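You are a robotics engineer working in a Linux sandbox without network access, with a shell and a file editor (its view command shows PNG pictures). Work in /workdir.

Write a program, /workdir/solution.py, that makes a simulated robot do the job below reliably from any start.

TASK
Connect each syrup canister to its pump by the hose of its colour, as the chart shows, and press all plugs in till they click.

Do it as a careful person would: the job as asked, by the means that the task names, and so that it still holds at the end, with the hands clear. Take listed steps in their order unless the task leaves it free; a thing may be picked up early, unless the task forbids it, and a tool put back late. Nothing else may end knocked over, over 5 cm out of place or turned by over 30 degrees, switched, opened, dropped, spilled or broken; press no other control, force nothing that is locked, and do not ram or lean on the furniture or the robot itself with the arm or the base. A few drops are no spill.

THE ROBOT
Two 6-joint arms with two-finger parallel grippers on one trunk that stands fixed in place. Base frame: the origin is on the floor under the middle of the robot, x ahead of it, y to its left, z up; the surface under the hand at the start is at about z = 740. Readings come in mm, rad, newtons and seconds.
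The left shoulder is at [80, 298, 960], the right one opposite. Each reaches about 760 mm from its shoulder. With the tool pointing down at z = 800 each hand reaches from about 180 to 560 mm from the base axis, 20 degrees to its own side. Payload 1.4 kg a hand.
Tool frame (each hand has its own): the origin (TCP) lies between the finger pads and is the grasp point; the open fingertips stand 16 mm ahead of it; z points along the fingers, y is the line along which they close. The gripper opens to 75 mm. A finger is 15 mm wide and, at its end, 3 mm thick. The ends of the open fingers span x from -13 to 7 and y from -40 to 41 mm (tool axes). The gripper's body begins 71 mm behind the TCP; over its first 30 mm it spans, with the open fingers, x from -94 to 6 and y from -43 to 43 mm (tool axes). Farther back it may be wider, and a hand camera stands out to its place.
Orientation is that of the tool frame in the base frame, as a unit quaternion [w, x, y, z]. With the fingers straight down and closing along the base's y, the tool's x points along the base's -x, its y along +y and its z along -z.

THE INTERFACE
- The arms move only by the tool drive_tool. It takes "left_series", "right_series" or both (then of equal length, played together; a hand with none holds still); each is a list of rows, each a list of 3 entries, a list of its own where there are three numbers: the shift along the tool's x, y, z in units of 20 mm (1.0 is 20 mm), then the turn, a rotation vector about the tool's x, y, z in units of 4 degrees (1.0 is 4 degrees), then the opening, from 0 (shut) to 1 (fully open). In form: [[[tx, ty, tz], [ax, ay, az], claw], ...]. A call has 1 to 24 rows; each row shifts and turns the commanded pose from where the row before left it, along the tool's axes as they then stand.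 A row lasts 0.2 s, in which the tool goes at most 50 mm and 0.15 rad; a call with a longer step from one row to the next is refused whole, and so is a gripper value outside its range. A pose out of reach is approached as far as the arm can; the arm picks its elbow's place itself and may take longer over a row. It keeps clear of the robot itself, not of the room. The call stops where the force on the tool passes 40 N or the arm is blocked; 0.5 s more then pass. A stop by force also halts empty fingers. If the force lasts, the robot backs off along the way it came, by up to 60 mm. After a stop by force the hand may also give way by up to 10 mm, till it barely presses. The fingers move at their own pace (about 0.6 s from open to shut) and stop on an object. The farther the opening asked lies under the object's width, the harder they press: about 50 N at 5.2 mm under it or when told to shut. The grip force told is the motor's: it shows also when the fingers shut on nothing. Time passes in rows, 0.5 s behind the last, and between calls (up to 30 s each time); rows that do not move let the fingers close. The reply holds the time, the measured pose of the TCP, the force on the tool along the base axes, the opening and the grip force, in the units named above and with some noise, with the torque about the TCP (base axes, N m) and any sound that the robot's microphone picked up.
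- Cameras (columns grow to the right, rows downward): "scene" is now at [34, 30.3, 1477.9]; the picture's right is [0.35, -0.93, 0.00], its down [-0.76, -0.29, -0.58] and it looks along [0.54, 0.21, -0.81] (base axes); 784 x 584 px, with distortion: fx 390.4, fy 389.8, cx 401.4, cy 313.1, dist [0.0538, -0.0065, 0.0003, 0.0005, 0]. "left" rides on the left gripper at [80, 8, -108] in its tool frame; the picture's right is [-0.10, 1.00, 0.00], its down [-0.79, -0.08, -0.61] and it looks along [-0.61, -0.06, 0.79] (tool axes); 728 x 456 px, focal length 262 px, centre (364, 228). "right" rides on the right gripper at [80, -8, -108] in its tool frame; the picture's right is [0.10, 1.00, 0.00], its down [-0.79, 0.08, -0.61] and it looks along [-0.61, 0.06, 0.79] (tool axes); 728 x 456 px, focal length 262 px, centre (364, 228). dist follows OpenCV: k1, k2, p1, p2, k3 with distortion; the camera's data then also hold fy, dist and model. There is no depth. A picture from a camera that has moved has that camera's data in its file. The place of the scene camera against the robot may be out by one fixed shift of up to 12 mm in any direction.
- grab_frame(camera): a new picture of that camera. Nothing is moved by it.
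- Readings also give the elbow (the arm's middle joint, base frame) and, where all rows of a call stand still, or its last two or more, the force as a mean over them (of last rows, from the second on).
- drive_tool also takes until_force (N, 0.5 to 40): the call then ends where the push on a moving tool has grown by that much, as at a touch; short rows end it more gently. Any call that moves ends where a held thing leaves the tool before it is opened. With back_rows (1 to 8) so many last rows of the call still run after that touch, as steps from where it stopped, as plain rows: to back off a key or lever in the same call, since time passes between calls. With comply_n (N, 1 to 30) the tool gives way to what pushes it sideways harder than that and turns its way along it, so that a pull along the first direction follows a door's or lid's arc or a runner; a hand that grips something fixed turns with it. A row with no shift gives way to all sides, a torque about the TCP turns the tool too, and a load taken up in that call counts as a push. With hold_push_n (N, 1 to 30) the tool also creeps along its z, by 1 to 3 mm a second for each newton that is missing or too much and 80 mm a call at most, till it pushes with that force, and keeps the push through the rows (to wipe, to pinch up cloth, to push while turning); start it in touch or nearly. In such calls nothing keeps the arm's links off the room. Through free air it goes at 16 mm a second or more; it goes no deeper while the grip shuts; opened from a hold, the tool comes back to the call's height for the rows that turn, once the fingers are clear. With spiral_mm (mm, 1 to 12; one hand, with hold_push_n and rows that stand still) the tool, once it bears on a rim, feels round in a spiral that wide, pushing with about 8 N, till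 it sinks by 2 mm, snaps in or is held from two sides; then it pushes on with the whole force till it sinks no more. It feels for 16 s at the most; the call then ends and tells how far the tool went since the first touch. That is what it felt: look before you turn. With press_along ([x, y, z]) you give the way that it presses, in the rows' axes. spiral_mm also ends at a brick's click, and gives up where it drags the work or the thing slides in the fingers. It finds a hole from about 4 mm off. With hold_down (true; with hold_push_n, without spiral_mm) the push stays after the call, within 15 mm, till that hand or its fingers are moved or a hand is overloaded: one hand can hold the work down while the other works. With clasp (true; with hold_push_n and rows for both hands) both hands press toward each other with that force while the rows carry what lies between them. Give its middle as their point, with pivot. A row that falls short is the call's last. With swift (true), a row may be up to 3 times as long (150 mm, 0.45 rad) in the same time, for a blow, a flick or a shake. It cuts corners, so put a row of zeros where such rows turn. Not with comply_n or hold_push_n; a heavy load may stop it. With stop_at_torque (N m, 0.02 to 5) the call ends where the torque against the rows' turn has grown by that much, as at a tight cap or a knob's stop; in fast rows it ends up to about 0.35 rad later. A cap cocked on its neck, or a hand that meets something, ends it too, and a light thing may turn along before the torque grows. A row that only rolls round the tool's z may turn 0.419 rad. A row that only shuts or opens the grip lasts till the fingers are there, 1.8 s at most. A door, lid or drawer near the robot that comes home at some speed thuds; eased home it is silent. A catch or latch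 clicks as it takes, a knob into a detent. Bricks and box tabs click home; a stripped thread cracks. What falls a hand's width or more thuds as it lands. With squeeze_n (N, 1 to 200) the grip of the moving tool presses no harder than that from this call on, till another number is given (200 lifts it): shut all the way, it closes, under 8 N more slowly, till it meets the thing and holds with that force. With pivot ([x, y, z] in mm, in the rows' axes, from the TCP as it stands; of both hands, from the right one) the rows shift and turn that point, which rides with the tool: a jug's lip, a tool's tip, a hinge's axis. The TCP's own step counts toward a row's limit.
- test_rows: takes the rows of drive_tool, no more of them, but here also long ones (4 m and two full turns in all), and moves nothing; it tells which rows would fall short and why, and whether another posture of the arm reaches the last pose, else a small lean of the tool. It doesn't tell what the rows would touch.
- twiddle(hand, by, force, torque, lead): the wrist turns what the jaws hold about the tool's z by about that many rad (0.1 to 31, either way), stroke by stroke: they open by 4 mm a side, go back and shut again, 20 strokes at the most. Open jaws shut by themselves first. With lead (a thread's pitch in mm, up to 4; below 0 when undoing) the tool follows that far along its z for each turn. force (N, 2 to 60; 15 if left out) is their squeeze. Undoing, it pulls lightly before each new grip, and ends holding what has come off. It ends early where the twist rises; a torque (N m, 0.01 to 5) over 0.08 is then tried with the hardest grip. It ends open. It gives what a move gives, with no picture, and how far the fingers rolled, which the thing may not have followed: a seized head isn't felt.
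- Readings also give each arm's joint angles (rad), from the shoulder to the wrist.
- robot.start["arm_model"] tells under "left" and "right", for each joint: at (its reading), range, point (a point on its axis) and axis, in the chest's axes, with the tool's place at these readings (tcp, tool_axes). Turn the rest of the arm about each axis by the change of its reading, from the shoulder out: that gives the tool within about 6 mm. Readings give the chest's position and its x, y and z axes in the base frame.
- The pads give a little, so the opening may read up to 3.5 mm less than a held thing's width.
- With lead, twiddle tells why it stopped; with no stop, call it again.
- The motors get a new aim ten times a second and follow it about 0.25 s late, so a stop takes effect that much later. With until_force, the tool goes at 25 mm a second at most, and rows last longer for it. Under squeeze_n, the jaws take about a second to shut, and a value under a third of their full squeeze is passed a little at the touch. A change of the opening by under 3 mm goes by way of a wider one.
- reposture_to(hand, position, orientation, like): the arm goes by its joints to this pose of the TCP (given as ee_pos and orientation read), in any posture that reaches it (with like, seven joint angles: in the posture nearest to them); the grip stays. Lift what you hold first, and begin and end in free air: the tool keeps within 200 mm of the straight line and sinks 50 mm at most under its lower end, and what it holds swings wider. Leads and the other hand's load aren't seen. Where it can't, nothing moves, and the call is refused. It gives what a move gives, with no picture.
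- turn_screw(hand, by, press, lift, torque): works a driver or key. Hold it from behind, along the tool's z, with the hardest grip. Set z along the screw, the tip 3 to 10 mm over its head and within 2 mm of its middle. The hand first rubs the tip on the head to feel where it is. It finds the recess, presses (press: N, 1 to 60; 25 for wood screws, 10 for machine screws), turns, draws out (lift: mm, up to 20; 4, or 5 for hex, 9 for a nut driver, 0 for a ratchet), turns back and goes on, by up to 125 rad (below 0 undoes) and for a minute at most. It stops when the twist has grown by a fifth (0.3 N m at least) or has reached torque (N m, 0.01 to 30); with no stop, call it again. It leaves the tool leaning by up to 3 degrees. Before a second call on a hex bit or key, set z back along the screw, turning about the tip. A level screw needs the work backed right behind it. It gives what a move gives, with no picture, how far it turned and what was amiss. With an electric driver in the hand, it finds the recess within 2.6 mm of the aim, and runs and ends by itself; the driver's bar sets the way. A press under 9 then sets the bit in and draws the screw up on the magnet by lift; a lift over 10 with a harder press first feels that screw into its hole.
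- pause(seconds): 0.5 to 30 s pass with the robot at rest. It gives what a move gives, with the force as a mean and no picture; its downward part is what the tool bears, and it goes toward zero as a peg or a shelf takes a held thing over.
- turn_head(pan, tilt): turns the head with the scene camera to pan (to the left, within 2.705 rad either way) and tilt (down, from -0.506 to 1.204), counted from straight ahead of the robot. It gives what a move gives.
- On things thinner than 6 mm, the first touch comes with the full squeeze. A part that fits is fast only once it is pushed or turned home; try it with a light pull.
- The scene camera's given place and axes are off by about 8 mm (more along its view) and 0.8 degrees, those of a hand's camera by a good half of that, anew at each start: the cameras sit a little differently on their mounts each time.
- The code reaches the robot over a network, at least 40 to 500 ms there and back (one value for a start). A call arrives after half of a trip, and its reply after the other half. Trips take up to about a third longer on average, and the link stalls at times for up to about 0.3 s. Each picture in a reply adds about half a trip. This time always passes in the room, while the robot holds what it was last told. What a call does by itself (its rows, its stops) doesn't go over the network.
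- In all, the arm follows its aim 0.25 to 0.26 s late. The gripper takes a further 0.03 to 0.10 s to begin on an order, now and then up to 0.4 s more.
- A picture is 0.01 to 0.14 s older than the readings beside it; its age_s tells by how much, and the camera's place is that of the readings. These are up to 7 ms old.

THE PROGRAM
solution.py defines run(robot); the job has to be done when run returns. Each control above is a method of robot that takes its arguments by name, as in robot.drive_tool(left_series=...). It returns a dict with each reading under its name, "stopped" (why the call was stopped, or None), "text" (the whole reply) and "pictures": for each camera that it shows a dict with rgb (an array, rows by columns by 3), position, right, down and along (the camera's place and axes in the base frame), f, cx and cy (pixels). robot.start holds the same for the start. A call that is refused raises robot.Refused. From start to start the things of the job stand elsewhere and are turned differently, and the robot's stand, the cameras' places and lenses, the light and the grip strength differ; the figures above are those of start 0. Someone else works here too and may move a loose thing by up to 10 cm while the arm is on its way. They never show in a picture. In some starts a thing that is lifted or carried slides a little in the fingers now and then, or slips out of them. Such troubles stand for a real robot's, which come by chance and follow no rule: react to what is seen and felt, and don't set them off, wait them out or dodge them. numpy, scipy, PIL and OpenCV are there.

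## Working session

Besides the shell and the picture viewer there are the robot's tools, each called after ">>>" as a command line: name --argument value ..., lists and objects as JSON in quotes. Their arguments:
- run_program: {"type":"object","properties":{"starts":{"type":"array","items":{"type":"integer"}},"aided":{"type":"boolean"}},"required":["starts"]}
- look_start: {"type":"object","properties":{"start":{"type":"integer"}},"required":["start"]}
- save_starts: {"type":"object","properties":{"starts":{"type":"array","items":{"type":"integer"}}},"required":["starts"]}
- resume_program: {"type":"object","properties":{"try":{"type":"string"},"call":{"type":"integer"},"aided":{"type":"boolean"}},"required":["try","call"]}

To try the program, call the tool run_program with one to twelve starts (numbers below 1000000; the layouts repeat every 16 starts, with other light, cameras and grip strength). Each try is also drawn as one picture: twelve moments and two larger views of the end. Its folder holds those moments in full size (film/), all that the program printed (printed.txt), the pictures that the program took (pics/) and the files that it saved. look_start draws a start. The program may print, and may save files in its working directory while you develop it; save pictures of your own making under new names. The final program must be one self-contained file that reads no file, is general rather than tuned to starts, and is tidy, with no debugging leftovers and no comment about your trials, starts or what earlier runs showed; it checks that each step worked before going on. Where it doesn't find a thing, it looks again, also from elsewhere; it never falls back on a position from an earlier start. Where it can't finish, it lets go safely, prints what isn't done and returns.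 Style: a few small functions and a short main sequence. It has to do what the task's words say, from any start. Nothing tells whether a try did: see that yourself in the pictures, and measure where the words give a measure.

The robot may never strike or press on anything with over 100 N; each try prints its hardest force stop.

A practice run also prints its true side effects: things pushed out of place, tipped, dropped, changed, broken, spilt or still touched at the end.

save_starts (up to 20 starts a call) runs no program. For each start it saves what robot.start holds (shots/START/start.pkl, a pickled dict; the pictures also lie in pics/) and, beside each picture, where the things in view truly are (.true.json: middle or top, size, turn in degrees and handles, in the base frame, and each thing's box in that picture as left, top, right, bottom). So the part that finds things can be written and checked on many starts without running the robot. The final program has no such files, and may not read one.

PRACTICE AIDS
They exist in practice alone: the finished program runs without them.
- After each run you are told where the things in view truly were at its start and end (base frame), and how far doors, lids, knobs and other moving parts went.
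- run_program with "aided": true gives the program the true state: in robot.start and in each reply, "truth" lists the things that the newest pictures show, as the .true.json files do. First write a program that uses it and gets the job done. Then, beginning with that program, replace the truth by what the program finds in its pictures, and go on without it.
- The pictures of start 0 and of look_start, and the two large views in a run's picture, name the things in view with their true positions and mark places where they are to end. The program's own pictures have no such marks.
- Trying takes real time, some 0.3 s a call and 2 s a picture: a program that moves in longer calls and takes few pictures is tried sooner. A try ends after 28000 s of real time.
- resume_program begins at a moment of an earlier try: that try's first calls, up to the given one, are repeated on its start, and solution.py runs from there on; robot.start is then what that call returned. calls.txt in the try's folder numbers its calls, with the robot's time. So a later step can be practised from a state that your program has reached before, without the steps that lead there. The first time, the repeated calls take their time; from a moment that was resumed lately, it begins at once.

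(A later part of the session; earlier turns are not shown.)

```bash
cd /workdir; python3 dev/ev.py 025 | cut -c1-210
```

```text
===== 025_start21
124s p49 purple 3 [ 236 -147 746] yaw 161 dip 2 q 0.88 direct right a55 0.3 g 0.2 roll 0 dir 29 o12.1 h62 m8 out-0.5 STRAIGHTEN [12.85 -1.26 6.81] probes 11 F11 OK
253s p109 purple 11 [ 288 -196 759] yaw -127 dip 66 q 0.85 direct right a55 0.0 g 0.0 roll -0 dir -1 o12.7 h121 m4 out-0.25 probes 1 F11 OK
316s p144 green 4 [ 287 -212 746] yaw -169 dip -1 q 0.88 direct right a55 1.1 g 0.8 roll -0 dir 44 o12.1 h156 m7 out1.25 probes 1 F11 OK
368s p166 green 8 [ 382 -265 753] yaw -99 dip 39 q 0.85 direct right a60 0.5 g 0.0 roll 0 dir -1 o12.0 h181 m4 out-0.25 probes 2 F13 OK
428s p196 orange 0 [ 236 -329 746] yaw -172 dip -2 q 0.88 direct right a55 0.9 g 0.8 roll 0 dir 29 o12.2 h208 m3 out1.5 probes 1 F13 OK
492s p220 orange 7 AGAIN Plug([265.4 -18.9 758. ] yaw -120 dip 56 q 0.78) 0.992963914 [265 -20 757] yaw -118 dip 54 q 0.82 STAGE left a-60 13.7 g 2.0 roll 0 dir -91 o12.1 UNPLUG orange 0 -144 Plan(direct left a
h267 m1 out-1.0 probes 1 F9 OK
638s p276 orange 7  -> the left hand cannot take the orange plug as it lies
 UNPLUG orange 0 -103 Plan(direct left a55 cost 0.7 g 0.1 open 26 ro  -> !! drive_tool None ['heard: pop']
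h304 m4 out0.0 probes 1 F9 OK
741s p313 orange 7  -> no orange plug lies where one was expected
 UNPLUG orange 0 -145 Plan(STAGE right a60 cost 1.4 g 0.1 open 26 ro  -> !! drive_tool None ["right hand out of reach, approached as far as the arm can: row 3 (row 3: the arm would meet the robot's body; short 
 -> the right arm was stopped: right hand out of reach, approached as far as the arm can: row 3 (row 3: the arm would meet the robot's body; short by 3.0 mm and 0.0 rad)
812s p334 orange 7  -> no orange plug lies where one was expected
 UNPLUG orange 0 -145 Plan(direct left a55 cost 0.3 g 0.2 open 26 ro  -> !! drive_tool None ['heard: pop']
h353 m2 out0.25 probes 1 F9 OK
 UNPLUG orange 0 151 Plan(direct left a55 cost 0.6 g 0.1 open 26 rol h383 m2 out0.0 probes 2 F11 OK
963s p393 blue 5 [188 322 746] yaw -173 dip -3 q 0.91 direct left a55 1.2 g 1.0 roll 0 dir 29 o11.7 h408 m7 out2.0 probes 1 F11 OK
1035s p419 blue 10  -> no blue plug lies where one was expected
1082s p430 blue 10 [230 179 764] yaw 115 dip 57 q 0.88 direct left a60 2.7 g 0.2 roll 7 dir -16 o11.7 h445 m1 out3.5  -> the plug does not click
 -> the blue plug is laid down again
1167s p470 blue 10 [ 190 -203 756] yaw -176 dip 50 q 0.89 direct right a55 4.0 g 2.1 roll -39 dir 14 o12.1 h482 m2 out4.0 probes 2 F9 OK
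 UNPLUG orange 0 -159 Plan(STAGE left a55 cost 1.4 g 0.1 open 26 rol  -> !! drive_tool None ['heard: pop']
1322s p531 yellow 2 [450 383 745 ] yaw -3 dip -2 q 0.83 STAGE left a-60 6.7 g 0.0  roll 0  dir 89 o11.7 
1361s p546 yellow 2 [243 436 745] yaw 76 dip 3 q 0.87 direct left a70 1.9 g 0.9 roll 0 dir 14 o12.1 h561 m0 out-1.25 probes 2 F9 OK
1426s p573 yellow 6 [ 286 -160 759] yaw -119 dip 64 q 0.81 direct right a55 0.0 g 0.0 roll 0 dir 14 o12.7 h586 m2 out0.5 probes 1 F16 OK
1482s p599 red 1 [240 464 745] yaw 176 dip 1 q 0.89 direct left a55 0.9 g 0.4 roll 0 dir -61 o12.0 h615 m2 out2.75 probes 1 F9 OK
 UNPLUG red 1 50 Plan(direct left a55 cost 1.1 g 0.4 open 26 roll 0 h642 m1 out-0.75 probes 3 F9 OK
1630s p656 red 9 AGAIN Plug([313.8 250.2 782.3] yaw 129 dip 49 q 0.65) 0.3973139535  -> no red plug lies where one was expected
 UNPLUG red 1 138 Plan(direct left a55 cost 1.5 g 0.8 open 26 roll 0  -> !! drive_tool None ['heard: pop']
h693 m2 out-0.75 probes 1 F9 OK
1756s p702 red 9 [197 227 756] yaw -157 dip 45 q 0.82 direct left a44 3.5 g 0.3 roll -0 dir -1 o11.6 h713 m2 out-1.0 probes 2 F13 OK
1808s p727 orange 0 [286 240 745] yaw 81 dip 1 q 0.84 STAGE left a-105 9.4 g 3.2  roll -0  dir -91 o12.1 
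1863s p748 orange 0 [240 310 745] yaw -90 dip 2 q 0.90 direct left a75 1.1 g 0.0 roll 0 dir 29 o11.9 h761 m0 out1.5 probes 2 F9 OK
 UNPLUG orange 0 -105 Plan(direct left a55 cost 0.9 g 0.2 open 26 ro h795 m2 out0.25 probes 3 F9 OK
 -> not connected: orange
===== 025_start25
106s p47 red 1 [225 557 745] yaw -173 dip 1 q 0.86 direct left a55 0.6 g 0.3 roll 0 dir 45 o12.1 h64 m4 out4.25 probes 1 F9 OK
 -> !! drive_tool None ["left hand out of reach, approached as far as the arm can: row 5 (row 5: the arm would meet the robot's body; short by 7.0 mm and 0.017 rad)"]
 -> the left arm was stopped: left hand out of reach, approached as far as the arm can: row 5 (row 5: the arm would meet the robot's body; short by 7.0 mm and 0.017 rad)
 UNPLUG red 1 127 Plan(direct right a55 cost 0.5 g 0.4 open 26 roll  -> !! drive_tool None ['heard: pop']
h100 m4 out-0.5 probes 3 F11 OK
 UNPLUG red 1 178 Plan(direct left a55 cost 0.7 g 0.3 open 26 roll 0 h136 m6 out0.25 probes 4 F9 OK
 -> !! drive_tool None ["left hand out of reach, approached as far as the arm can: row 6 (row 6: the arm would meet the robot's body; short by 6.0 mm and 0.017 rad)"]
 -> the left arm was stopped: left hand out of reach, approached as far as the arm can: row 6 (row 6: the arm would meet the robot's body; short by 6.0 mm and 0.017 rad)
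318s p146 red 9 [518 456 750] yaw 56 dip 32 q 0.87 direct left a55 1.8 g 1.8 roll -41 dir -0 o0.0  -> the left hand has missed the plug
356s p164 red 9 AGAIN Plug([535.2 444. 749.3] yaw 59 dip 28 q 0.73) 0.26790653399 [534 444 750] yaw 45 dip 32 q 0.84 direct left a55 2.2 g 2.2 roll -57 dir -0 o0.0 UNPLUG red 1 43 Plan(STAGE right a60 cost 1.4 
471s p216 purple 3 [ 205 -156 745] yaw 177 dip -3 q 0.87 direct right a55 1.0 g 0.9 roll 0 dir 30 o11.9 h231 m7 out2.5 probes 2 F11 OK
525s p245 purple 11 [310 -97 751] yaw -128 dip 35 q 0.85 direct left a60 0.7 g 0.2 roll 11 dir -0 o12.1 h259 m2 out1.0 probes 1 F19 OK
572s p272 orange 0 [ 273 -281 745] yaw -168 dip -2 q 0.85 direct right a55 1.1 g 0.8 roll 0 dir 45 o12.0 h290 m2 out0.75 probes 1 F13 OK
634s p302 orange 7  -> the left hand cannot take the orange plug as it lies
650s p307 orange 7  -> the right hand cannot take the orange plug as it lies
711s p321 orange 7 AGAIN Plug([277.2 88.7 764.5] yaw -119 dip 52 q 0.82) 0.195447361 [276 88 765] yaw -116 dip 53 q 0.85 direct left a60 2.7 g 2.2 roll 8 dir -0 o12.5 h342 m5 out1.25 probes 2 F9 OK
771s p354 green 4 [239 -7 745] yaw 162 dip -2 q 0.85 direct right a60 2.3 g 1.6 roll -13 dir 30 o12.1 h372 m7 out3.25 probes 1 F11 OK
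823s p383 green 8 [ 263 -132 756] yaw -139 dip 57 q 0.88 direct right a55 0.4 g 0.3 roll -13 dir 15 o12.8 h394 m3 out0.75 probes 1 F16 OK
866s p407 yellow 2 [449 454 744] yaw -2 dip 1 q 0.86 direct left a60 5.2 g 4.4 roll 0 dir 30 o11.6 h420 m3 out-4.0 probes 2 F9 OK
 UNPLUG yellow 2 -6 Plan(direct left a55 cost 1.3 g 0.8 open 26 roll  -> !! drive_tool None ['heard: pop']
h455 m5 out0.0 probes 3 F9 OK
1004s p464 yellow 6 [196 -20 748] yaw -157 dip 21 q 0.85 direct left a65 3.1 g 0.7 roll 0 dir -45 o12.6 h480 m0 out1.0 probes 6 F9 OK
1086s p515 blue 5  -> !! drive_tool None ["left hand out of reach, approached as far as the arm can: row 12 (row 12: the arm would meet the robot's body; short by 31.0 mm and 0.0 rad)"]
 -> the left arm was stopped: left hand out of reach, approached as far as the arm can: row 12 (row 12: the arm would meet the robot's body; short by 31.0 mm and 0.0 rad)
1104s p522 blue 5  -> !! drive_tool None ["left hand out of reach, approached as far as the arm can: row 11 (row 11: the arm would meet the robot's body; short by 16.0 mm and 0.0 rad)"]
 -> the left arm was stopped: left hand out of reach, approached as far as the arm can: row 11 (row 11: the arm would meet the robot's body; short by 16.0 mm and 0.0 rad)
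1123s p529 blue 5  -> !! drive_tool None ["left hand out of reach, approached as far as the arm can: row 1 (row 1: the arm would meet the robot's body; short by 6.0 mm and 0.017 rad)"]
 -> the left arm was stopped: left hand out of reach, approached as far as the arm can: row 1 (row 1: the arm would meet the robot's body; short by 6.0 mm and 0.017 rad)
1152s p543 red 1 [ 196 -188 745] yaw 170 dip -1 q 0.89 direct right a70 3.0 g 0.0 roll -0 dir 45 o12.0 h558 m1 out1.75  -> !! drive_tool stopped in row 1 (right hand): the arm was blocked; the commanded pose is
 -> the right arm was stopped: stopped in row 1 (right hand): the arm was blocked; the commanded pose is now the measured one
 -> the red plug is laid down again
1218s p574 red 1 [ 238 -158 744] yaw 171 dip 0 q 0.81 direct left a75 3.4 g 1.1 roll 13 dir 30 o12.4  -> !! drive_tool None ["left hand out of reach, approached as far as the arm can: row 18 (row 18: the arm wo
 -> the left arm was stopped: left hand out of reach, approached as far as the arm can: row 18 (row 18: the arm would meet the robot's body; short by 10.0 mm and 0.052 rad)
 -> the left arm finds no free way
 -> !! drive_tool None ["left hand out of reach, approached as far as the arm can: row 6 (row 6: the arm would meet the robot's body; short by 6.0 mm and 0.017 rad)"]
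 -> the left arm was stopped: left hand out of reach, approached as far as the arm can: row 6 (row 6: the arm would meet the robot's body; short by 6.0 mm and 0.017 rad)
1277s p600 red 1 [328 273 804] yaw -81 dip 15 q 0.87 direct left a75 6.8 g 4.6 roll 0 dir 30 o12.0 h617 m0 out0.25 probes 1 F9 OK
 -> the left arm finds no free way
1331s p628 red 9 [259 500 753] yaw 96 dip 39 q 0.88 direct left a55 2.5 g 0.6 roll -19 dir -15 o11.8 h639 m2 out0.5 probes 1 F11 OK
1369s p649 blue 5  -> !! drive_tool None ["left hand out of reach, approached as far as the arm can: row 11 (row 11: the arm would meet the robot's body; short by 9.0 mm and 0.0 rad)"]
 -> the left arm was stopped: left hand out of reach, approached as far as the arm can: row 11 (row 11: the arm would meet the robot's body; short by 9.0 mm and 0.0 rad)
1387s p656 blue 5  -> !! drive_tool None ["left hand out of reach, approached as far as the arm can: row 12 (row 12: the arm would meet the robot's body; short by 31.0 mm and 0.0 rad)"]
 -> the left arm was stopped: left hand out of reach, approached as far as the arm can: row 12 (row 12: the arm would meet the robot's body; short by 31.0 mm and 0.0 rad)
1405s p663 blue 5  -> !! drive_tool None ["left hand out of reach, approached as far as the arm can: row 11 (row 11: the arm would meet the robot's body; short by 16.0 mm and 0.0 rad)"]
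 -> the left arm was stopped: left hand out of reach, approached as far as the arm can: row 11 (row 11: the arm would meet the robot's body; short by 16.0 mm and 0.0 rad)
1424s p670 blue 5  -> !! drive_tool None ["left hand out of reach, approached as far as the arm can: row 11 (row 11: the arm would meet the robot's body; short by 13.0 mm and 0.0 rad)"]
 -> the left arm was stopped: left hand out of reach, approached as far as the arm can: row 11 (row 11: the arm would meet the robot's body; short by 13.0 mm and 0.0 rad)
1442s p677 blue 5  -> !! drive_tool None ["left hand out of reach, approached as far as the arm can: row 1 (row 1: the arm would meet the robot's body; short by 4.0 mm and 0.017 rad)"]
 -> the left arm was stopped: left hand out of reach, approached as far as the arm can: row 1 (row 1: the arm would meet the robot's body; short by 4.0 mm and 0.017 rad)
1472s p694 blue 5  -> !! drive_tool None ["left hand out of reach, approached as far as the arm can: row 11 (row 11: the arm would meet the robot's body; short by 7.0 mm and 0.0 rad)"]
 -> the left arm was stopped: left hand out of reach, approached as far as the arm can: row 11 (row 11: the arm would meet the robot's body; short by 7.0 mm and 0.0 rad)
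 -> not connected: blue
===== 025_start37
100s p49 purple 3 [ 235 -148 746] yaw 162 dip -2 q 0.87 direct right a55 1.0 g 0.8 roll 0 dir 29 o12.1 h64 m8 out3.75 STRAIGHTEN [ 8.47 -2.23 8.44] probes 5 F11 OK
176s p93 purple 11 [ 350 -224 756] yaw -85 dip 50 q 0.83 direct right a60 0.5 g 0.0 roll 0 dir -1 o12.0 h108 m4 out-1.5 probes 8 F11 OK
253s p139 green 4 [ 288 -213 746] yaw -165 dip -2 q 0.88 direct right a55 1.2 g 0.9 roll 0 dir 44 o12.0 h151 m6 out1.0 probes 1 F9 OK
297s p160 green 8 [ 522 -216 752] yaw -59 dip 34 q 0.85 direct right a65 2.2 g 0.2 roll 11 dir -1 o12.7 h176 m3 out-0.5 probes 6 F13 OK
387s p218 orange 0 [ 241 -314 747] yaw 179 dip -3 q 0.86 direct right a55 1.1 g 0.9 roll 0 dir 29 o12.2 h233 m2 out2.0 probes 2 F13 OK
447s p248 orange 7  AGAIN Plug([265.8 -20.  758.3] yaw -116 dip 56 q 0.76) 0.954016450 [266 -20  758] yaw -117 dip 54 q 0.81 STAGE left a-60 13.4 g 1.6  roll -0  dir -91 o11.9 
497s p272 orange 7  -> the right hand cannot take the orange plug as it lies
 UNPLUG orange 0 -146 Plan(direct left a55 cost 0.3 g 0.2 open 26 ro  -> !! drive_tool None ['heard: pop']
h299 m1 out-1.75 probes 2 F9 OK
 UNPLUG orange 0 -103 Plan(direct left a55 cost 0.7 g 0.1 open 26 ro h333 m4 out-1.0 probes 4 F9 OK
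 -> !! drive_tool None ["left hand out of reach, approached as far as the arm can: row 6 (row 6: the arm would meet the robot's body; short by 3.0 mm and 0.0 rad)"]
 -> the left arm was stopped: left hand out of reach, approached as far as the arm can: row 6 (row 6: the arm would meet the robot's body; short by 3.0 mm and 0.0 rad)
 UNPLUG orange 0 -150 Plan(STAGE right a60 cost 1.4 g 0.1 open 26 ro  -> !! drive_tool None ["right hand out of reach, approached as far as the arm can: row 3 (row 3: the arm would meet the robot's body; short 
 -> the right arm was stopped: right hand out of reach, approached as far as the arm can: row 3 (row 3: the arm would meet the robot's body; short by 3.0 mm and 0.0 rad)
 UNPLUG orange 0 -150 Plan(direct left a55 cost 0.4 g 0.3 open 26 ro  -> !! drive_tool None ['heard: pop']
h383 m2 out-1.0 probes 5 F9 OK
776s p392 orange 7  -> no orange plug lies where one was expected
 UNPLUG orange 0 149 Plan(direct left a55 cost 0.5 g 0.1 open 26 rol  -> !! drive_tool None ['heard: pop']
h418 m1 out0.0 probes 2 F9 OK
 UNPLUG orange 0 -175 Plan(STAGE right a55 cost 1.4 g 0.1 open 26 ro 
946s p457 blue 5 [189 322 746] yaw -173 dip -1 q 0.89 direct left a55 0.9 g 0.7 roll 0 dir 29 o11.8 h471 m7 out1.75 probes 1 F11 OK
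994s p482 blue 10 AGAIN Plug([216.2 168.2 755.8] yaw 125 dip 45 q 0.88) 0.0260733441 [216 168 755] yaw 124 dip 45 q 0.87 direct left a65 4.4 g 0.3 roll 18 dir -1 o12.6 h500 m2 out-1.25 probes 1 F13 OK
1046s p511 yellow 2 [448 384 746] yaw -3 dip -2 q 0.85 STAGE left a-60 6.6 g 0.0  roll 0  dir -91 o11.5 
1089s p530 yellow 2 [235 251 746] yaw -85 dip 0 q 0.89 direct left a70 1.1 g 0.0 roll 0 dir 14 o12.4 h545 m1 out2.5 probes 1 F9 OK
 UNPLUG yellow 2 -9 Plan(direct left a55 cost 0.3 g 0.2 open 26 roll h577 m3 out0.25 probes 3 F9 OK
1206s p589 yellow 6  -> no yellow plug lies where one was expected
1230s p597 yellow 6 AGAIN Plug([ 212.6 -120.7 753.8] yaw -141 dip 33 q 0.78) 0.567015 [ 212 -120 753 ] yaw -140 dip 31 q 0.77 direct right a55 0.4 g 0.3 roll 11 dir 14 o12.6 h614 m2 out1.5 probes 1 F19 OK
 -> !! drive_tool stopped in row 2 (right hand): the held thing left the tool; the commanded pose is now the measured one ['stopped in row 2 (right hand): the held thing left
 -> the right arm was stopped: stopped in row 2 (right hand): the held thing left the tool; the commanded pose is now the measured one
1292s p629 red 1 [237 472 746] yaw 173 dip 1 q 0.87 direct left a55 1.0 g 0.4 roll 0 dir -61 o11.7 h644 m2 out-0.75 probes 1 F9 OK
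1340s p653 red 9 [397 392 754] yaw 98 dip 39 q 0.86 direct left a65 4.1 g 0.0 roll 0 dir -1 o12.3 h671 m1 out0.75 probes 3 F11 OK
1397s p687 orange 0 [ 239 -132 747] yaw -175 dip 5 q 0.86 direct right a70 3.4 g 0.8 roll -13 dir 44 o11.9 h699 m0 out0.0 probes 1 F19 OK
1466s p715 orange 7  -> no orange plug lies where one was expected
 UNPLUG orange 0 147 Plan(direct right a55 cost 0.8 g 0.3 open 26 ro  -> !! drive_tool None ['heard: pop']
h745 m0 out-1.75 probes 1 F13 OK
 UNPLUG orange 0 158 Plan(direct left a55 cost 1.0 g 0.3 open 26 rol h779 m2 out0.75 probes 2 F9 OK
 -> !! drive_tool None ["left hand out of reach, approached as far as the arm can: row 6 (row 6: the arm would meet the robot's body; short by 6.0 mm and 0.017 rad)"]
 -> the left arm was stopped: left hand out of reach, approached as far as the arm can: row 6 (row 6: the arm would meet the robot's body; short by 6.0 mm and 0.017 rad)
1624s p789 orange 7 [301 428 748 ] yaw 151 dip 14 q 0.88 direct left a75 2.6 g 0.0 roll 0 dir -16 o11.9 h803 m0 out-1.5 probes 2 F22 OK
 -> all six hoses are connected, and all plugs have clicked
```

```bash
cd /workdir; ls; ls dev; wc -l dev/s*.py; mkdir -p dev/bak6; cp dev/s[1-6]_*.py dev/bak6/; cat dev/mk.sh
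```

```text
__pycache__
dev
pics
runs
shots
solution.py
start0
ba.py
ba2.py
bak1
bak2
bak3
bak4
bak5
cal.pkl
cal1.py
cal2.py
cal3.py
colstat.py
dev_fmt.py
dev_log.py
edit.py
ev.py
ex1.py
ex2.py
ex3.py
ex4.py
ex5.py
ex6.py
ex7.py
ex8.py
ex9.py
ex_common.py
kin.py
kin2.py
log.txt
m.py
mk.sh
mont.py
p.py
resume1.py
s1_geometry.py
s2_calibration.py
s3_vision.py
s4_planning.py
s5_arm.py
s6_job.py
show.sh
t_blk.py
t_cal.py
t_cal2.py
t_cal3.py
t_cal4.py
t_chart0.py
t_chart1.py
t_chart2.py
t_dbg.py
t_dep.py
t_dip.py
t_dip2.py
t_dip3.py
t_entry.py
t_err.py
t_fun.py
t_held.py
t_job.py
t_land.py
t_land2.py
t_notes.py
t_out.py
t_ov.py
t_plan.py
t_pro.py
t_room.py
t_scene.py
t_shape.py
t_sp.py
t_steep.py
t_tight.py
t_tilt.py
t_tri.py
t_und.py
t_vis.py
tl.sh
  188 dev/s1_geometry.py
  253 dev/s2_calibration.py
  324 dev/s3_vision.py
  409 dev/s4_planning.py
  137 dev/s5_arm.py
  600 dev/s6_job.py
 1911 total
#!/bin/bash
# mk.sh dev|final [sed-expr]: concatenates the modules, drops local imports; final also drops #dev lines
python3 - "$@" <<'PY'
import sys,re,glob
mode=sys.argv[1]; out=''
files=sorted(glob.glob('/workdir/dev/s[0-9]_*.py'))+(['/workdir/dev/dev_log.py'] if mode=='dev' else [])
for f in files:
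    t=re.sub(r'^from \w+ import \*\n\n?','',open(f).read(),flags=re.M)
    if mode=='final': t=re.sub(r'^.*#dev\n','',t,flags=re.M)
    out+=t.rstrip('\n')+'\n\n\n'
out=out.rstrip('\n')+'\n'
for extra in sys.argv[2:]: out+=extra+'\n'
open('/workdir/solution.py','w').write(out)
PY
```

```bash
cd /workdir/dev; cat s6_job.py
```

```text
from s5_arm import *

# ---------------------------------------------------------------- the steps of the job

MOST_STEPS = 50


def calibration_views(arm):
    """Roomy postures in which the hand's camera sees the doser's marks, with what these would tell."""
    calibration, random, views = arm.calibration, np.random.default_rng(0), []
    lens = Shot(arm.side, arm.robot.start["pictures"][arm.side])
    for _ in range(4000):
        bearing, pitch, roll = random.uniform([-1.3, -1.1, -1.2], [1.3, 0.5, 1.2])
        R = turn(bearing * UP) @ turn([0, pitch, 0]) @ turn(roll * np.cos(pitch) ** 2 * UP) @ np.diag([-1, 1, -1])
        tool = pose(R, calibration.doser[:3, 3] + random.uniform([-170, -300, 50], [100, 300, 230]))
        q = arm.linkage.solve(tool)
        if arm.linkage.margin(q) < 0.15:
            continue
        T = tool @ calibration.mount[arm.side]
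        marks = calibration.facing(T)
        pixels = lens.project(apply(calibration.doser, MARKS[marks]), T)
        across, down = abs(pixels[:, 0] - lens.centre[0]), pixels[:, 1] - lens.centre[1]
        marks = marks[lens.inside(pixels, 20) & ((down < -40) | (across > 210) | ((across < 50) & (down < 70)))]
        if len(marks) >= 6 and arm.room.strain(arm.side, q, 75, 50) == 0:
            J = lens.sensitivity(apply(calibration.doser, MARKS[marks]), T).reshape(-1, 6)
            known = np.linalg.inv(calibration.SHAKE + np.linalg.inv(J.T @ J / calibration.PIXEL ** 2 + 1e-3 * np.eye(6)))
            G = calibration.camera(arm.side, T)[1]
            views.append((q, len(marks) >= 10 and {0, 5} <= set(marks % 6), G, known))
        if len(views) == 120:
            break
    return views


def calibrate(arm):
    """Looks at the doser from the postures that tell most about the arm's errors."""
    calibration, views, shots, learnt = arm.calibration, calibration_views(arm), [], 0

    def worth(view):
        q, whole, G, known = view
        gain = np.linalg.slogdet(np.eye(6) + known @ G @ calibration.covariance @ G.T)[1]
        return gain - 0.3 * abs(q - arm.q).max() + 100 * (whole and not learnt)

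    while learnt < 7 and len(shots) < 14 and views:
        q = views.pop(int(np.argmax([worth(view) for view in views])))[0]
        try:
            arm.travel(q, 75)
        except Trouble as trouble:
            log('calibrate', trouble)  #dev
            continue
        shots.append(arm.look())
        learnt += calibration.learn(shots[-1])
        log('view', arm.side, q, len(shots[-1].marks))  #dev
    if learnt < 4:
        raise Trouble(f"the {arm.side} hand's camera does not find the doser")
    calibration.learn_fingertips(arm.side, shots)


def viewpoints(arm, point, depths, turns=()):
    """Postures in which the hand's camera has a point in the clear part of its picture, each with the camera's pose."""
    mount, upright = arm.calibration.mount[arm.side], frame(-UP, arm.linkage.base - point, 0)
    turns = [*turns] + [upright @ pose(turn([0, pitch, 0]) @ turn(roll * UP), 0)
                        for pitch in (-0.4, 0, 0.4) for roll in (-1, -0.5, 0, 0.5, 1)]
    for T, aside, ahead, depth in itertools.product(turns, (-120, 0, 120), (-25, -60, -90), depths):
        tool = pose(T[:3, :3], point - T[:3, :3] @ apply(mount, [aside, ahead, depth]))
        q = arm.linkage.solve(tool)
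        if arm.linkage.margin(q) > 0.1:
            yield q, tool @ mount


def best_view(arm, options, then=None):
    """The cheapest of these postures, with its strain, that a free way leads to, and from it on to another; or None."""
    room, thickets, rated = arm.room, arm.room.thickets(), []
    for cost, q in sorted(options, key=lambda o: o[0]):
        if len(rated) < 8 or cost < rated[7][0]:
            cost += room.strain(arm.side, q, 40, 35) + room.tangle(arm.side, q, thickets) / 15
            rated = sorted(rated + [(cost, q)], key=lambda o: o[0])
    for cost, q in rated[:8]:
        if cost < np.inf and room.route(arm.side, arm.q, q, 40) and (then is None or room.route(arm.side, q, then, 40)):
            return q
    return None


def look_at(arms, points, depths):
    """A picture in which the points show as large as can be, taken by the nearest hand that can do that."""
    for arm in sorted(arms, key=lambda a: np.linalg.norm(points.mean(0) - a.linkage.base)):
        options = []
        for q, T in viewpoints(arm, points.mean(0), depths):
            across, down, depth = apply(invert(T), points).T
            if (abs(across) < 1.1 * depth).all() and (abs(down / depth + 0.4) < 0.33).all():
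                size = min((T[2, 3] - points[:, 2]) / np.linalg.norm(points - T[:3, 3], axis=1) / depth)
                options.append((5 * arm.room.hides(points.mean(0) + 15 * UP, T[:3, 3]) - 900 * size, q))
        q = best_view(arm, options)
        if q is not None:
            arm.travel(q, 40)
            shot = arm.look()
            arm.calibration.learn(shot)
            arm.park()
            return shot
    raise Trouble("no hand finds a place to look from")


def side_view(arm, plan):
    """A roomy posture from which the hand's camera sees the plug well aside of how it will see it from the hover."""
    centre, pin, hover, options = plan.plug.centre, plan.plug.pin, hover_tool(plan.grasp), []
    for q, T in viewpoints(arm, centre, (175, 230), [hover]):
        sight, angle = T[:3, 3] - centre, parallax(plan.plug, T[:3, 3], (hover @ arm.calibration.mount[arm.side])[:3, 3])
        if angle > 0.4 and abs(unit(sight) @ pin) < 0.75:
            cost = 5 * arm.room.hides(centre, T[:3, 3]) + np.linalg.norm(sight) / 80 - 2 * min(angle, 0.65)
            options.append((cost + abs(q - plan.grasp.q).max() / 2, q))
    q = best_view(arm, options, arm.solve(hover))
    return arm.solve(hover) if q is None else q


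def loose_plugs(room, shot, colour, near=None):
    return find_plugs(shot, colour, room.calibration.doser, room.sockets_of(colour), near)


def plug_near(room, shot, colour, expected):
    """The likeliest plug within 150 mm of a place, or None."""
    options = [(np.linalg.norm(p.centre - expected) - 150 * p.quality, p) for p in loose_plugs(room, shot, colour, expected)
               if np.linalg.norm(p.centre - expected) < 150]
    return cheapest(options, (0, None))[1]


def fit_to_both(shots, colour, plugs, table):
    """The plug that fits two pictures best, given how it looks in each."""
    guesses = [p for p in plugs if p] + ([triangulate(shots, plugs)] if all(plugs) else [])
    fits = [fit_plug(shots, colour, guess, table) for guess in guesses if -10 < guess.centre[2] - table < 200]
    return max(fits, key=lambda p: p.quality, default=Plug(None, None, 0))


def look_from_aside(arm, colour, plan, earlier):
    """A picture from aside, the plug as that alone shows it, and the plug as it fits an earlier picture too."""
    arm.travel(side_view(arm, plan), plan.grasp.opening + 12)
    aside = arm.room.sort_colours(arm.look())
    first = plug_near(arm.room, aside, colour, plan.plug.centre)
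    plug = fit_to_both([earlier, aside], colour, [plan.plug, first], arm.calibration.table)
    log('side view', first, plug, shot=aside, plug=plug)  #dev
    return aside, first, plug if plug.quality > 0.6 else first


def look_twice(arm, planner, plan, earlier):
    """Looks at the plug from aside and from above. Gives the plan for it as it lies, with the hand over it, and both
    pictures; what does not lie as expected is noted."""
    room, colour, table, expected = arm.room, planner.colour, arm.calibration.table, plan.plug.centre
    (aside, first, plug), above = look_from_aside(arm, colour, plan, earlier), None
    for looks in range(4):
        if plug is None or plug.quality < 0.45:
            room.corrections[colour].append((expected, None))
            raise Trouble(f"no {colour} plug lies where one was expected")
        room.loose_ends[colour] = plug.centre
        plan = planner.revised(plan, plug)
        log('revised', plan)  #dev
        if plan.cost == np.inf:
            break
        miss, twist = gap(hover_tool(plan.grasp), arm.tool)
        if above and miss < 15 and twist < 0.3:
            return plan, aside, above
        arm.travel(arm.solve(hover_tool(plan.grasp)), plan.grasp.opening + 12)
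        if looks == 3 and plug.quality > 0.75:
            return plan, aside, above
        above = room.sort_colours(arm.look())
        plug = fit_plug([aside, above], colour, plug, table)
        if plug.quality < 0.72:
            other = fit_to_both([aside, above], colour, [first, plug_near(room, above, colour, plan.plug.centre)], table)
            plug = max(plug, other, key=lambda p: p.quality)
        log('top view', plug, shot=above, plug=plug)  #dev
    room.corrections[colour].append((expected, plug))
    raise Trouble(f"the {arm.side} hand cannot take the {colour} plug as it lies")


def examine(arm, planner, plan, scene):
    """The plan for the plug as it truly lies. Pictures that disagree, or that are too much alike, are taken anew."""
    plan, aside, above = look_twice(arm, planner, plan, scene)
    if plan.plug.quality < 0.8 or parallax(plan.plug, aside.T[:3, 3], above.T[:3, 3]) < 0.27:
        log('AGAIN', plan.plug, parallax(plan.plug, aside.T[:3, 3], above.T[:3, 3]))  #dev
        plan = look_twice(arm, planner, plan, above)[0]
    return plan


def holds_plug(arm):
    return arm.claw == 0 and HELD_OPENING - 2 < arm.opening < HELD_OPENING + 2.5


def check_grip(arm):
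    if not holds_plug(arm):
        raise Trouble(f"the {arm.side} hand does not hold a plug: its opening is {arm.opening:.1f} mm")


def pick_up(arm, grasp):
    """Takes a plug; gives its frame in the tool's, as the fingers have come to lie."""
    tool, middle = grasp.place @ invert(grasp.held), grasp.held[:3, 3]
    near, low = (arm.solve(shifted(tool, height * UP)) for height in (9, -1.5))

    def too_high():
        return apply(arm.tool, middle)[2] - grasp.place[2, 3]

    arm.claw = grasp.opening
    arm.follow([arm.solve(shifted(tool, 30 * UP)), near], 15)
    arm.settle(near, middle)
    arm.drive([arm.aim + low - near], 6)
    for _ in range(3):
        if too_high() > 1.2:
            arm.drive([arm.aim + 0.8 * (low - arm.q)], 6)
    log('down', (arm.tool @ grasp.held)[:3, 3] - grasp.place[:3, 3])  #dev
    if too_high() > 4.5 + (grasp.opening - HELD_OPENING) / 2 * abs(grasp.place[2, 1]):
        arm.give_up("something lies in the way of the fingers")
    arm.grip(0)
    log('shut', arm.opening, (arm.tool @ grasp.held)[:3, 3] - grasp.place[:3, 3])  #dev
    if not holds_plug(arm):
        arm.give_up(f"the {arm.side} hand has missed the plug")
    held = shifted(grasp.held, (apply(invert(arm.tool), grasp.place[:3, 3]) - middle) * [1, 0, 1])
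    arm.shift(HOVER * UP)
    check_grip(arm)
    return held


def grip_in_socket(arm, grasp):
    """Grips a plug that stands in a socket, coming from behind."""
    tool = grasp.place @ invert(grasp.held)
    arm.travel(arm.solve(shifted(tool, arm.way_back(tool) + 20 * UP)), 34)
    arm.follow([arm.solve(shifted(tool, -20 * tool[:3, 2])), grasp.q], 10)
    arm.settle(grasp.q, grasp.held[:3, 3])
    arm.grip(0)
    log('gripped', arm.opening)  #dev
    check_grip(arm)


def draw_up(arm, held):
    """Pulls the held plug up from a socket, no harder than that takes."""
    tool, q = arm.tool, arm.q
    above = arm.solve(shifted(tool, 25 * UP))
    for force in (0, 6, 10, 14, 18):
        arm.drive([above - arm.error(above) - arm.linkage.give(q, held, force)], 12)
        log('pull', force, (arm.tool @ held)[2, 3] - (tool @ held)[2, 3], arm.opening, arm.reply[arm.side + '_ft_force'])  #dev
        check_grip(arm)
        if (arm.tool @ held)[2, 3] > (tool @ held)[2, 3] + 15:
            return arm.follow([arm.solve(shifted(tool, HOVER * UP))])
    arm.give_up("the plug does not come out of its socket")


def carry(arm, planner, plan, bend=0):
    """Takes the held plug to the hover over its goal. If it is lost on the way, its hose may be caught."""
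    try:
        if planner.colour in arm.room.snagged and planner.anchor is None:
            arm.follow(planner.unhook(arm.side, arm.q), 15)
        arm.follow(planner.carry(plan, arm.q, bend), 28)
        check_grip(arm)
    except Trouble:
        if not holds_plug(arm):
            arm.room.snagged.add(planner.colour)
        raise
    arm.room.snagged.discard(planner.colour)


def lay_down(arm, planner, plan):
    arm.room.bent.add(planner.colour)
    carry(arm, planner, plan)
    arm.follow([arm.solve(shifted(plan.goal.place @ invert(plan.goal.held), height * UP)) for height in (25, 1)], 12)
    arm.grip(28)


class Insertion:
    """Feels for a socket with the pin of the held plug, and presses the plug home. Places are counted from the
    socket's rim: ahead of the hand, aside, and down."""

    FUNNEL, USUAL = 2.2, 2.0
    SPOTS = np.mgrid[-9:16:0.5, -5:5.1:0.5].reshape(2, -1).T
    CHANCE = np.prod((1 + ((SPOTS - [USUAL, 0]) / [3, 3]) ** 2) ** [-0.8, -3.5], axis=1)

    def __init__(self, arm, colour, socket, plan):
        shot = arm.look()
        arm.calibration.learn(shot)
        farther = protrusion(shot, colour, shot.correction @ arm.tool @ plan.goal.held)
        self.arm, self.angle, self.give, self.entry = arm, plan.angle, np.zeros(6), None
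        self.held = plan.goal.held @ pose(np.eye(3), farther * UP)
        self.place = invert(shot.correction) @ pose(plan.goal.place[:3, :3], arm.room.socket(socket) + GRIP_FRONT * UP)
        log('hover', shot.marks, self.place[:3, 3] - plan.goal.place[:3, 3], farther, shot=shot, held=self.held, tool=arm.tool)  #dev

    def posture(self, spot, depth):
        """The posture with the pin's tip at a place."""
        return self.arm.solve(self.place @ pose(np.eye(3), [*spot, depth - PIN_LENGTH]) @ invert(self.held))

    def where(self):
        """The place of the pin's tip; the links bend under the push."""
        bend = self.arm.calibration.x[Calibration.SAG[self.arm.side]] * STIFFNESS * self.give
        tool = self.arm.linkage.tool(self.arm.q - bend)
        return apply(invert(self.place) @ tool @ self.held, PIN_LENGTH * UP)

    def press(self, spot, depths, force, lag=0.0):
        """Moves the pin through the depths, and leans on it at the last."""
        postures = [self.posture(spot, depth) for depth in depths]
        self.give = self.arm.linkage.give(postures[-1], self.held, force)
        aims = [q - self.arm.error(q) + lag for q in postures]
        self.arm.drive(aims[:-1] + [aims[-1] + self.give], 6 if len(depths) > 1 else 15)
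        log('press', force, self.where(), self.arm.reply[self.arm.side + '_ft_force'], self.clicked)  #dev
        check_grip(self.arm)

    @property
    def clicked(self):
        return self.arm.heard.rfind("snap") > self.arm.heard.rfind("pop")

    @property
    def tipped(self):
        """Whether the hand has wandered since the pin went in, as it does when the plug turns over in the fingers."""
        return np.linalg.norm(self.where()[:2] - self.entry) > 4.8

    def probe(self, spot):
        """Whether the pin goes in at a spot. It comes down slowly, so that the joints lag evenly."""
        arm, (*here, depth) = self.arm, self.where()
        self.give = np.zeros(6)
        arm.follow([self.posture(here, min(depth, -12)), self.posture(spot, -19)], 15)
        arm.follow([self.posture(spot, -7)], 5)
        log('probe', spot, self.where())  #dev
        self.press(spot, (2, 9), 5, arm.aim - arm.reading)
        self.entry = self.where()[:2]
        if 2.2 < self.where()[2] < 5.5 and not self.clicked:
            self.press(self.entry, [12], 9)
        return self.clicked or self.where()[2] > 3.4

    def find(self):
        """Probes where the socket most likely is, given where the pin has met the rim so far. A rim that is met too
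        early tells that the plug sticks out farther than was seen."""
        chance, drift, self.arm.heard = self.CHANCE, np.zeros(2), ""
        for _ in range(20):
            spot = self.SPOTS[(np.exp(-(distances(self.SPOTS, self.SPOTS) / self.FUNNEL) ** 4) @ chance).argmax()]
            if self.probe(spot - drift):
                return
            *met, depth = self.where()
            drift = np.clip(drift + 0.6 * (met - spot), [-5, -3], [5, 3])
            if depth < -2.2:
                self.held, chance = self.held @ pose(np.eye(3), (0.8 - depth) * UP), self.CHANCE
            chance = chance * (1 - 0.85 * np.exp(-(np.linalg.norm(self.SPOTS - met, axis=1) / self.FUNNEL) ** 4))
        self.arm.give_up("the pin does not find the socket")

    def straighten(self):
        """A socket that is found far ahead tells that the plug leans back. With the grip eased, the hand goes back
        over the socket, and the plug turns upright between the fingers."""
        x, y, depth = self.where()
        if self.clicked or x < self.USUAL + 3.5:
            return
        spot = aim = np.array([self.USUAL + 0.35 * (x - self.USUAL), y])
        log('STRAIGHTEN', self.where())  #dev
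        self.arm.squeeze(5)
        try:
            for _ in range(3):
                self.press(aim, [depth + 2], 4)
                aim = aim + 0.7 * (spot - self.where()[:2])
        finally:
            self.arm.squeeze(200)
        self.entry = self.where()[:2]

    def regrip(self):
        """Lets the plug stand in the socket, and grips it anew, upright and a little higher."""
        spot = np.maximum(self.where()[:2] / 2, [0.5, -np.inf])
        self.held = plug_in_hand(self.angle)
        self.arm.grip(24)
        self.arm.follow([self.posture(spot, -8), self.posture(spot, 6.5)], 8)
        self.arm.settle(self.posture(spot, 6.5), self.held[:3, 3])
        self.arm.grip(0)
        self.entry = self.where()[:2]
        log('regrip', self.where(), self.arm.opening)  #dev
        check_grip(self.arm)

    def press_home(self):
        """Presses harder and harder till the plug clicks. One that sticks is gripped anew."""
        for strongest in (19, 22, 22):
            spot = self.where()[:2]
            for force in (9, 11, 13, 16, 19, 22):
                if force <= strongest and not (self.clicked or self.tipped):
                    self.press(spot, [PIN_LENGTH + 3], force)
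            stands, self.give = self.where()[2] > 6.5 and not self.tipped, np.zeros(6)
            self.arm.drive([self.arm.reading], 25)
            if self.clicked or not stands:
                break
            self.regrip()
        if not self.clicked:
            self.arm.give_up("the plug does not click")


class Job:
    def __init__(self, robot):
        self.robot, self.calibration = robot, Calibration(robot.start)
        self.room = Room(self.calibration)
        self.arms = {side: Arm(robot, side, self.room) for side in SIDES}
        self.wanted, self.colour = {}, None
        self.failures, self.misses, self.redone = Counter(), Counter(), Counter()

    def clear_hands(self):
        for arm in self.arms.values():
            arm.park()

    def scene(self):
        """A scene picture with both hands out of the way."""
        self.clear_hands()
        shot = Shot("scene", self.robot.grab_frame(camera="scene")["pictures"]["scene"])
        self.calibration.place(shot)
        return shot

    def find_things(self):
        """Finds the doser, the chart and the table, and turns the head if they are not all in view."""
        pan, tilt = self.robot.start["head pan, tilt"]
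        for more_pan, more_tilt in ((0, -0.15), (0.35, 0), (-0.35, 0), (0, 0.15), (0, 0)):
            try:
                shot = self.scene()
                self.calibration.begin(find_doser(shot))
                self.calibration.learn(shot)
                return self.room.map_out(shot)
            except Trouble as trouble:
                print(trouble)
                self.robot.turn_head(pan=pan + more_pan, tilt=min(tilt + more_tilt, 1.2))
        raise Trouble("the doser and its chart are not found")

    def calibrate_arms(self):
        for arm in self.arms.values():
            calibrate(arm)
            arm.park()

    def read_chart(self):
        """Pairs the chart's numbers with those at the pumps and its names with those on the lids, by their looks."""
        digits, names = np.zeros((6, 6)), np.zeros((6, 6))
        for depths in ((115, 135, 160), (150, 175), (190,)):
            scene = self.scene()
            rows = self.room.map_out(scene)
            digits += compare_digits(scene, rows, self.calibration.doser)
            for lids in ([0, 1, 2], [3, 4, 5]):
                close_up = look_at(self.arms.values(), apply(self.calibration.doser, LID_NAMES[lids]), depths)
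                names[:, lids] += compare_names(scene, rows, self.calibration.doser, close_up, lids)
            (pumps, lead), (canisters, other_lead) = pair_up(digits), pair_up(names)
            log('chart', list(rows), pumps, canisters, lead, other_lead, np.diag(names), cal=self.calibration.x.copy(), outline=self.room.outline)  #dev
            if min(lead, other_lead) > 0.08:
                self.wanted = {colour: (int(pump), 6 + int(canister)) for colour, pump, canister in zip(rows, pumps, canisters)}
                return
        raise Trouble("the chart cannot be read")

    def survey(self):
        """A scene picture, from which the places of the hoses are noted, and the sockets that have come empty."""
        room = self.room
        shot = room.sort_colours(self.scene())
        spots = dark_spots(shot.rgb)
        room.hoses = {colour: hose_places(shot, colour, self.calibration.table) for colour in HUES}
        for socket, colour in list(room.seated.items()):
            if not stands_in(shot, colour, room.socket(socket), spots):
                print(f"a {colour} plug has come out of its socket")
                del room.seated[socket]
                room.unsure.clear()
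        self.calibration.covered, room.loose_ends = list(room.seated), {}
        log('survey', room.seated, room.unsure, shot=shot)  #dev
        return shot

    def pictures(self, scene):
        """The scene picture, and then those that the hands take at both ends of the doser."""
        yield scene
        for y in (250, -250):
            try:
                yield self.room.sort_colours(look_at(self.arms.values(), apply(self.calibration.doser, [[-70, y, -DOSER_HEIGHT]]), [260]))
            except Trouble as trouble:
                print(trouble)
                self.clear_hands()

    def unfinished(self):
        return [c for c, sockets in self.wanted.items() if any(s not in self.room.seated or s in self.room.unsure for s in sockets)]

    def planner(self, colour):
        return Planner(self.room, colour, [socket for socket in self.wanted[colour] if socket not in self.room.seated])

    def reluctance(self, colour, scene):
        """A hose that is begun comes first, then one that lies on top, and one that goes to a middle canister."""
        if self.room.sockets_of(colour):
            return 4 * self.failures[colour] - 30
        return 4 * self.failures[colour] + 5 * lies_under(scene, colour) + abs(self.wanted[colour][1] - 8.5)

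    def choose(self, shot, queue):
        """The planner and the plan for the loose plug in a picture that is best taken next."""
        best = np.inf, None, NO_PLAN
        for reluctance, colour in queue:
            if reluctance + 1 < best[0] and len(self.room.sockets_of(colour)) < 2:
                planner, corrections = self.planner(colour), self.room.corrections[colour][::-1]
                for plug in loose_plugs(self.room, shot, colour):
                    plug = next((better for at, better in corrections if np.linalg.norm(at - plug.centre) < 15), plug)
                    if plug:
                        plan, doubt = planner.best(plug), 30 * max(0, 0.8 - plug.quality)
                        cost = reluctance + plan.cost + doubt + self.room.clutter(plug, colour) + planner.outlook(plug)
                        log('candidate', colour, plug, plan, round(self.room.clutter(plug, colour), 1), round(planner.outlook(plug), 1))  #dev
                        best = cheapest([best, (cost, planner, plan)], best)
        return best[1:]

    def bring(self, planner, plan, shot):
        """Takes a loose plug to its socket and presses it in, or moves it to a stage."""
        arm, room, self.colour = self.arms[plan.side], self.room, planner.colour
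        self.robot.colour = planner.colour  #dev
        log('CHOSEN', planner.colour, planner.socket, plan)  #dev
        bend, room.loose_ends = room.bend(plan.plug, self.colour), {self.colour: plan.plug.centre}
        plan = examine(arm, planner, plan, shot)
        room.loose_ends, room.corrections[self.colour] = {}, []
        if planner.carry(plan, arm.q, bend) is None:
            room.shunned[arm.side].append(plan.goal.q)
            raise Trouble(f"the {arm.side} arm would find no free way with the {self.colour} plug")
        self.deliver(arm, planner, plan._replace(goal=plan.goal._replace(held=pick_up(arm, plan.grasp))), bend)

    def deliver(self, arm, planner, plan, bend):
        """Takes the held plug to its goal. If it will not go into its socket, it is laid down at a stage or put back."""
        if not plan.seats:
            return lay_down(arm, planner, plan)
        try:
            carry(arm, planner, plan, bend)
            self.insert(arm, planner.socket, plan)
        except Trouble as trouble:
            self.room.bent.add(self.colour)
            if not holds_plug(arm):
                raise
            print(trouble)
            self.take_out(arm, plan, planner.socket)
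            back = plan._replace(cost=100, goal=plan.grasp, seats=False)
            lay_down(arm, planner, planner.staging(arm.side, plan.plug, plan.angle, plan.grasp, best=back))
            raise Trouble(f"the {self.colour} plug is laid down again")

    def insert(self, arm, socket, plan):
        """Finds the socket and presses the plug in; till it has clicked, it counts as unsure."""
        insertion = Insertion(arm, self.colour, socket, plan)
        insertion.find()
        self.room.seated[socket] = self.colour
        self.room.unsure.add(socket)
        insertion.straighten()
        insertion.press_home()
        self.room.unsure.discard(socket)
        self.misses[self.colour] = 0
        log('SEATED', self.colour, socket)  #dev

    def take_out(self, arm, plan, socket):
        draw_up(arm, plan.grasp.held)
        self.room.seated.pop(socket, None)
        self.room.unsure.discard(socket)

    def redo(self, socket):
        """Takes a plug out and seats it again, with its hose laid out anew; every third time it is laid down instead."""
        self.redone[self.colour] += 1
        course = self.room.course(socket)
        del self.room.seated[socket]
        planner = self.planner(self.colour)
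        plan = planner.pulling(socket, course, self.redone[self.colour] % 3 > 0)
        self.room.seated[socket] = self.colour
        log('UNPLUG', self.colour, socket, round(np.degrees(course)), plan, plan.grasp and np.degrees(np.arctan2(*plan.grasp.place[1::-1, 0])).round())  #dev
        if plan.cost == np.inf:
            raise Trouble(f"no hand can take the {self.colour} plug out")
        arm = self.arms[plan.side]
        grip_in_socket(arm, plan.grasp)
        self.take_out(arm, plan, socket)
        self.deliver(arm, planner, plan, np.sign(course))
        self.failures[self.colour] += 1

    def step(self, scene):
        """Brings on the hose that is next in turn. One whose second end cannot be had is begun anew."""
        queue = sorted((self.reluctance(colour, scene), colour) for colour in self.unfinished())
        self.colour = queue[0][1]
        self.robot.colour = self.colour  #dev
        plugged = self.room.sockets_of(self.colour)
        unsure = [socket for socket in plugged if socket in self.room.unsure]
        if not unsure and not (plugged and self.misses[self.colour] >= 3):
            for shot in self.pictures(scene):
                planner, plan = self.choose(shot, queue[:1] if plugged else queue)
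                if planner:
                    return self.bring(planner, plan, shot)
            self.room.snagged.add(self.colour)
        self.room.corrections[self.colour] = []
        if not plugged:
            raise Trouble("no loose plug is seen within reach")
        self.redo((unsure or plugged)[0])

    def connect_all(self):
        for _ in range(MOST_STEPS):
            scene = self.survey()
            if not self.unfinished():
                return
            try:
                self.step(scene)
            except Exception as trouble:
                if not isinstance(trouble, Trouble): log('CRASH', __import__('traceback').format_exc())  #dev
                print(trouble)
                self.failures[self.colour] += 1
                self.misses[self.colour] += 1

    def report(self):
        missing = self.unfinished() if self.wanted else list(HUES)
        print("not connected: " + ", ".join(missing) if missing else "all six hoses are connected, and all plugs have clicked")


def run(robot):
    robot = Spy(robot)  #dev
    job = Job(robot)
    try:
        job.find_things()
        job.calibrate_arms()
        job.read_chart()
        job.connect_all()
    except Exception as trouble:
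        if not isinstance(trouble, Trouble): log('CRASH', __import__('traceback').format_exc())  #dev
        print(trouble)
    job.clear_hands()
    job.report()
```

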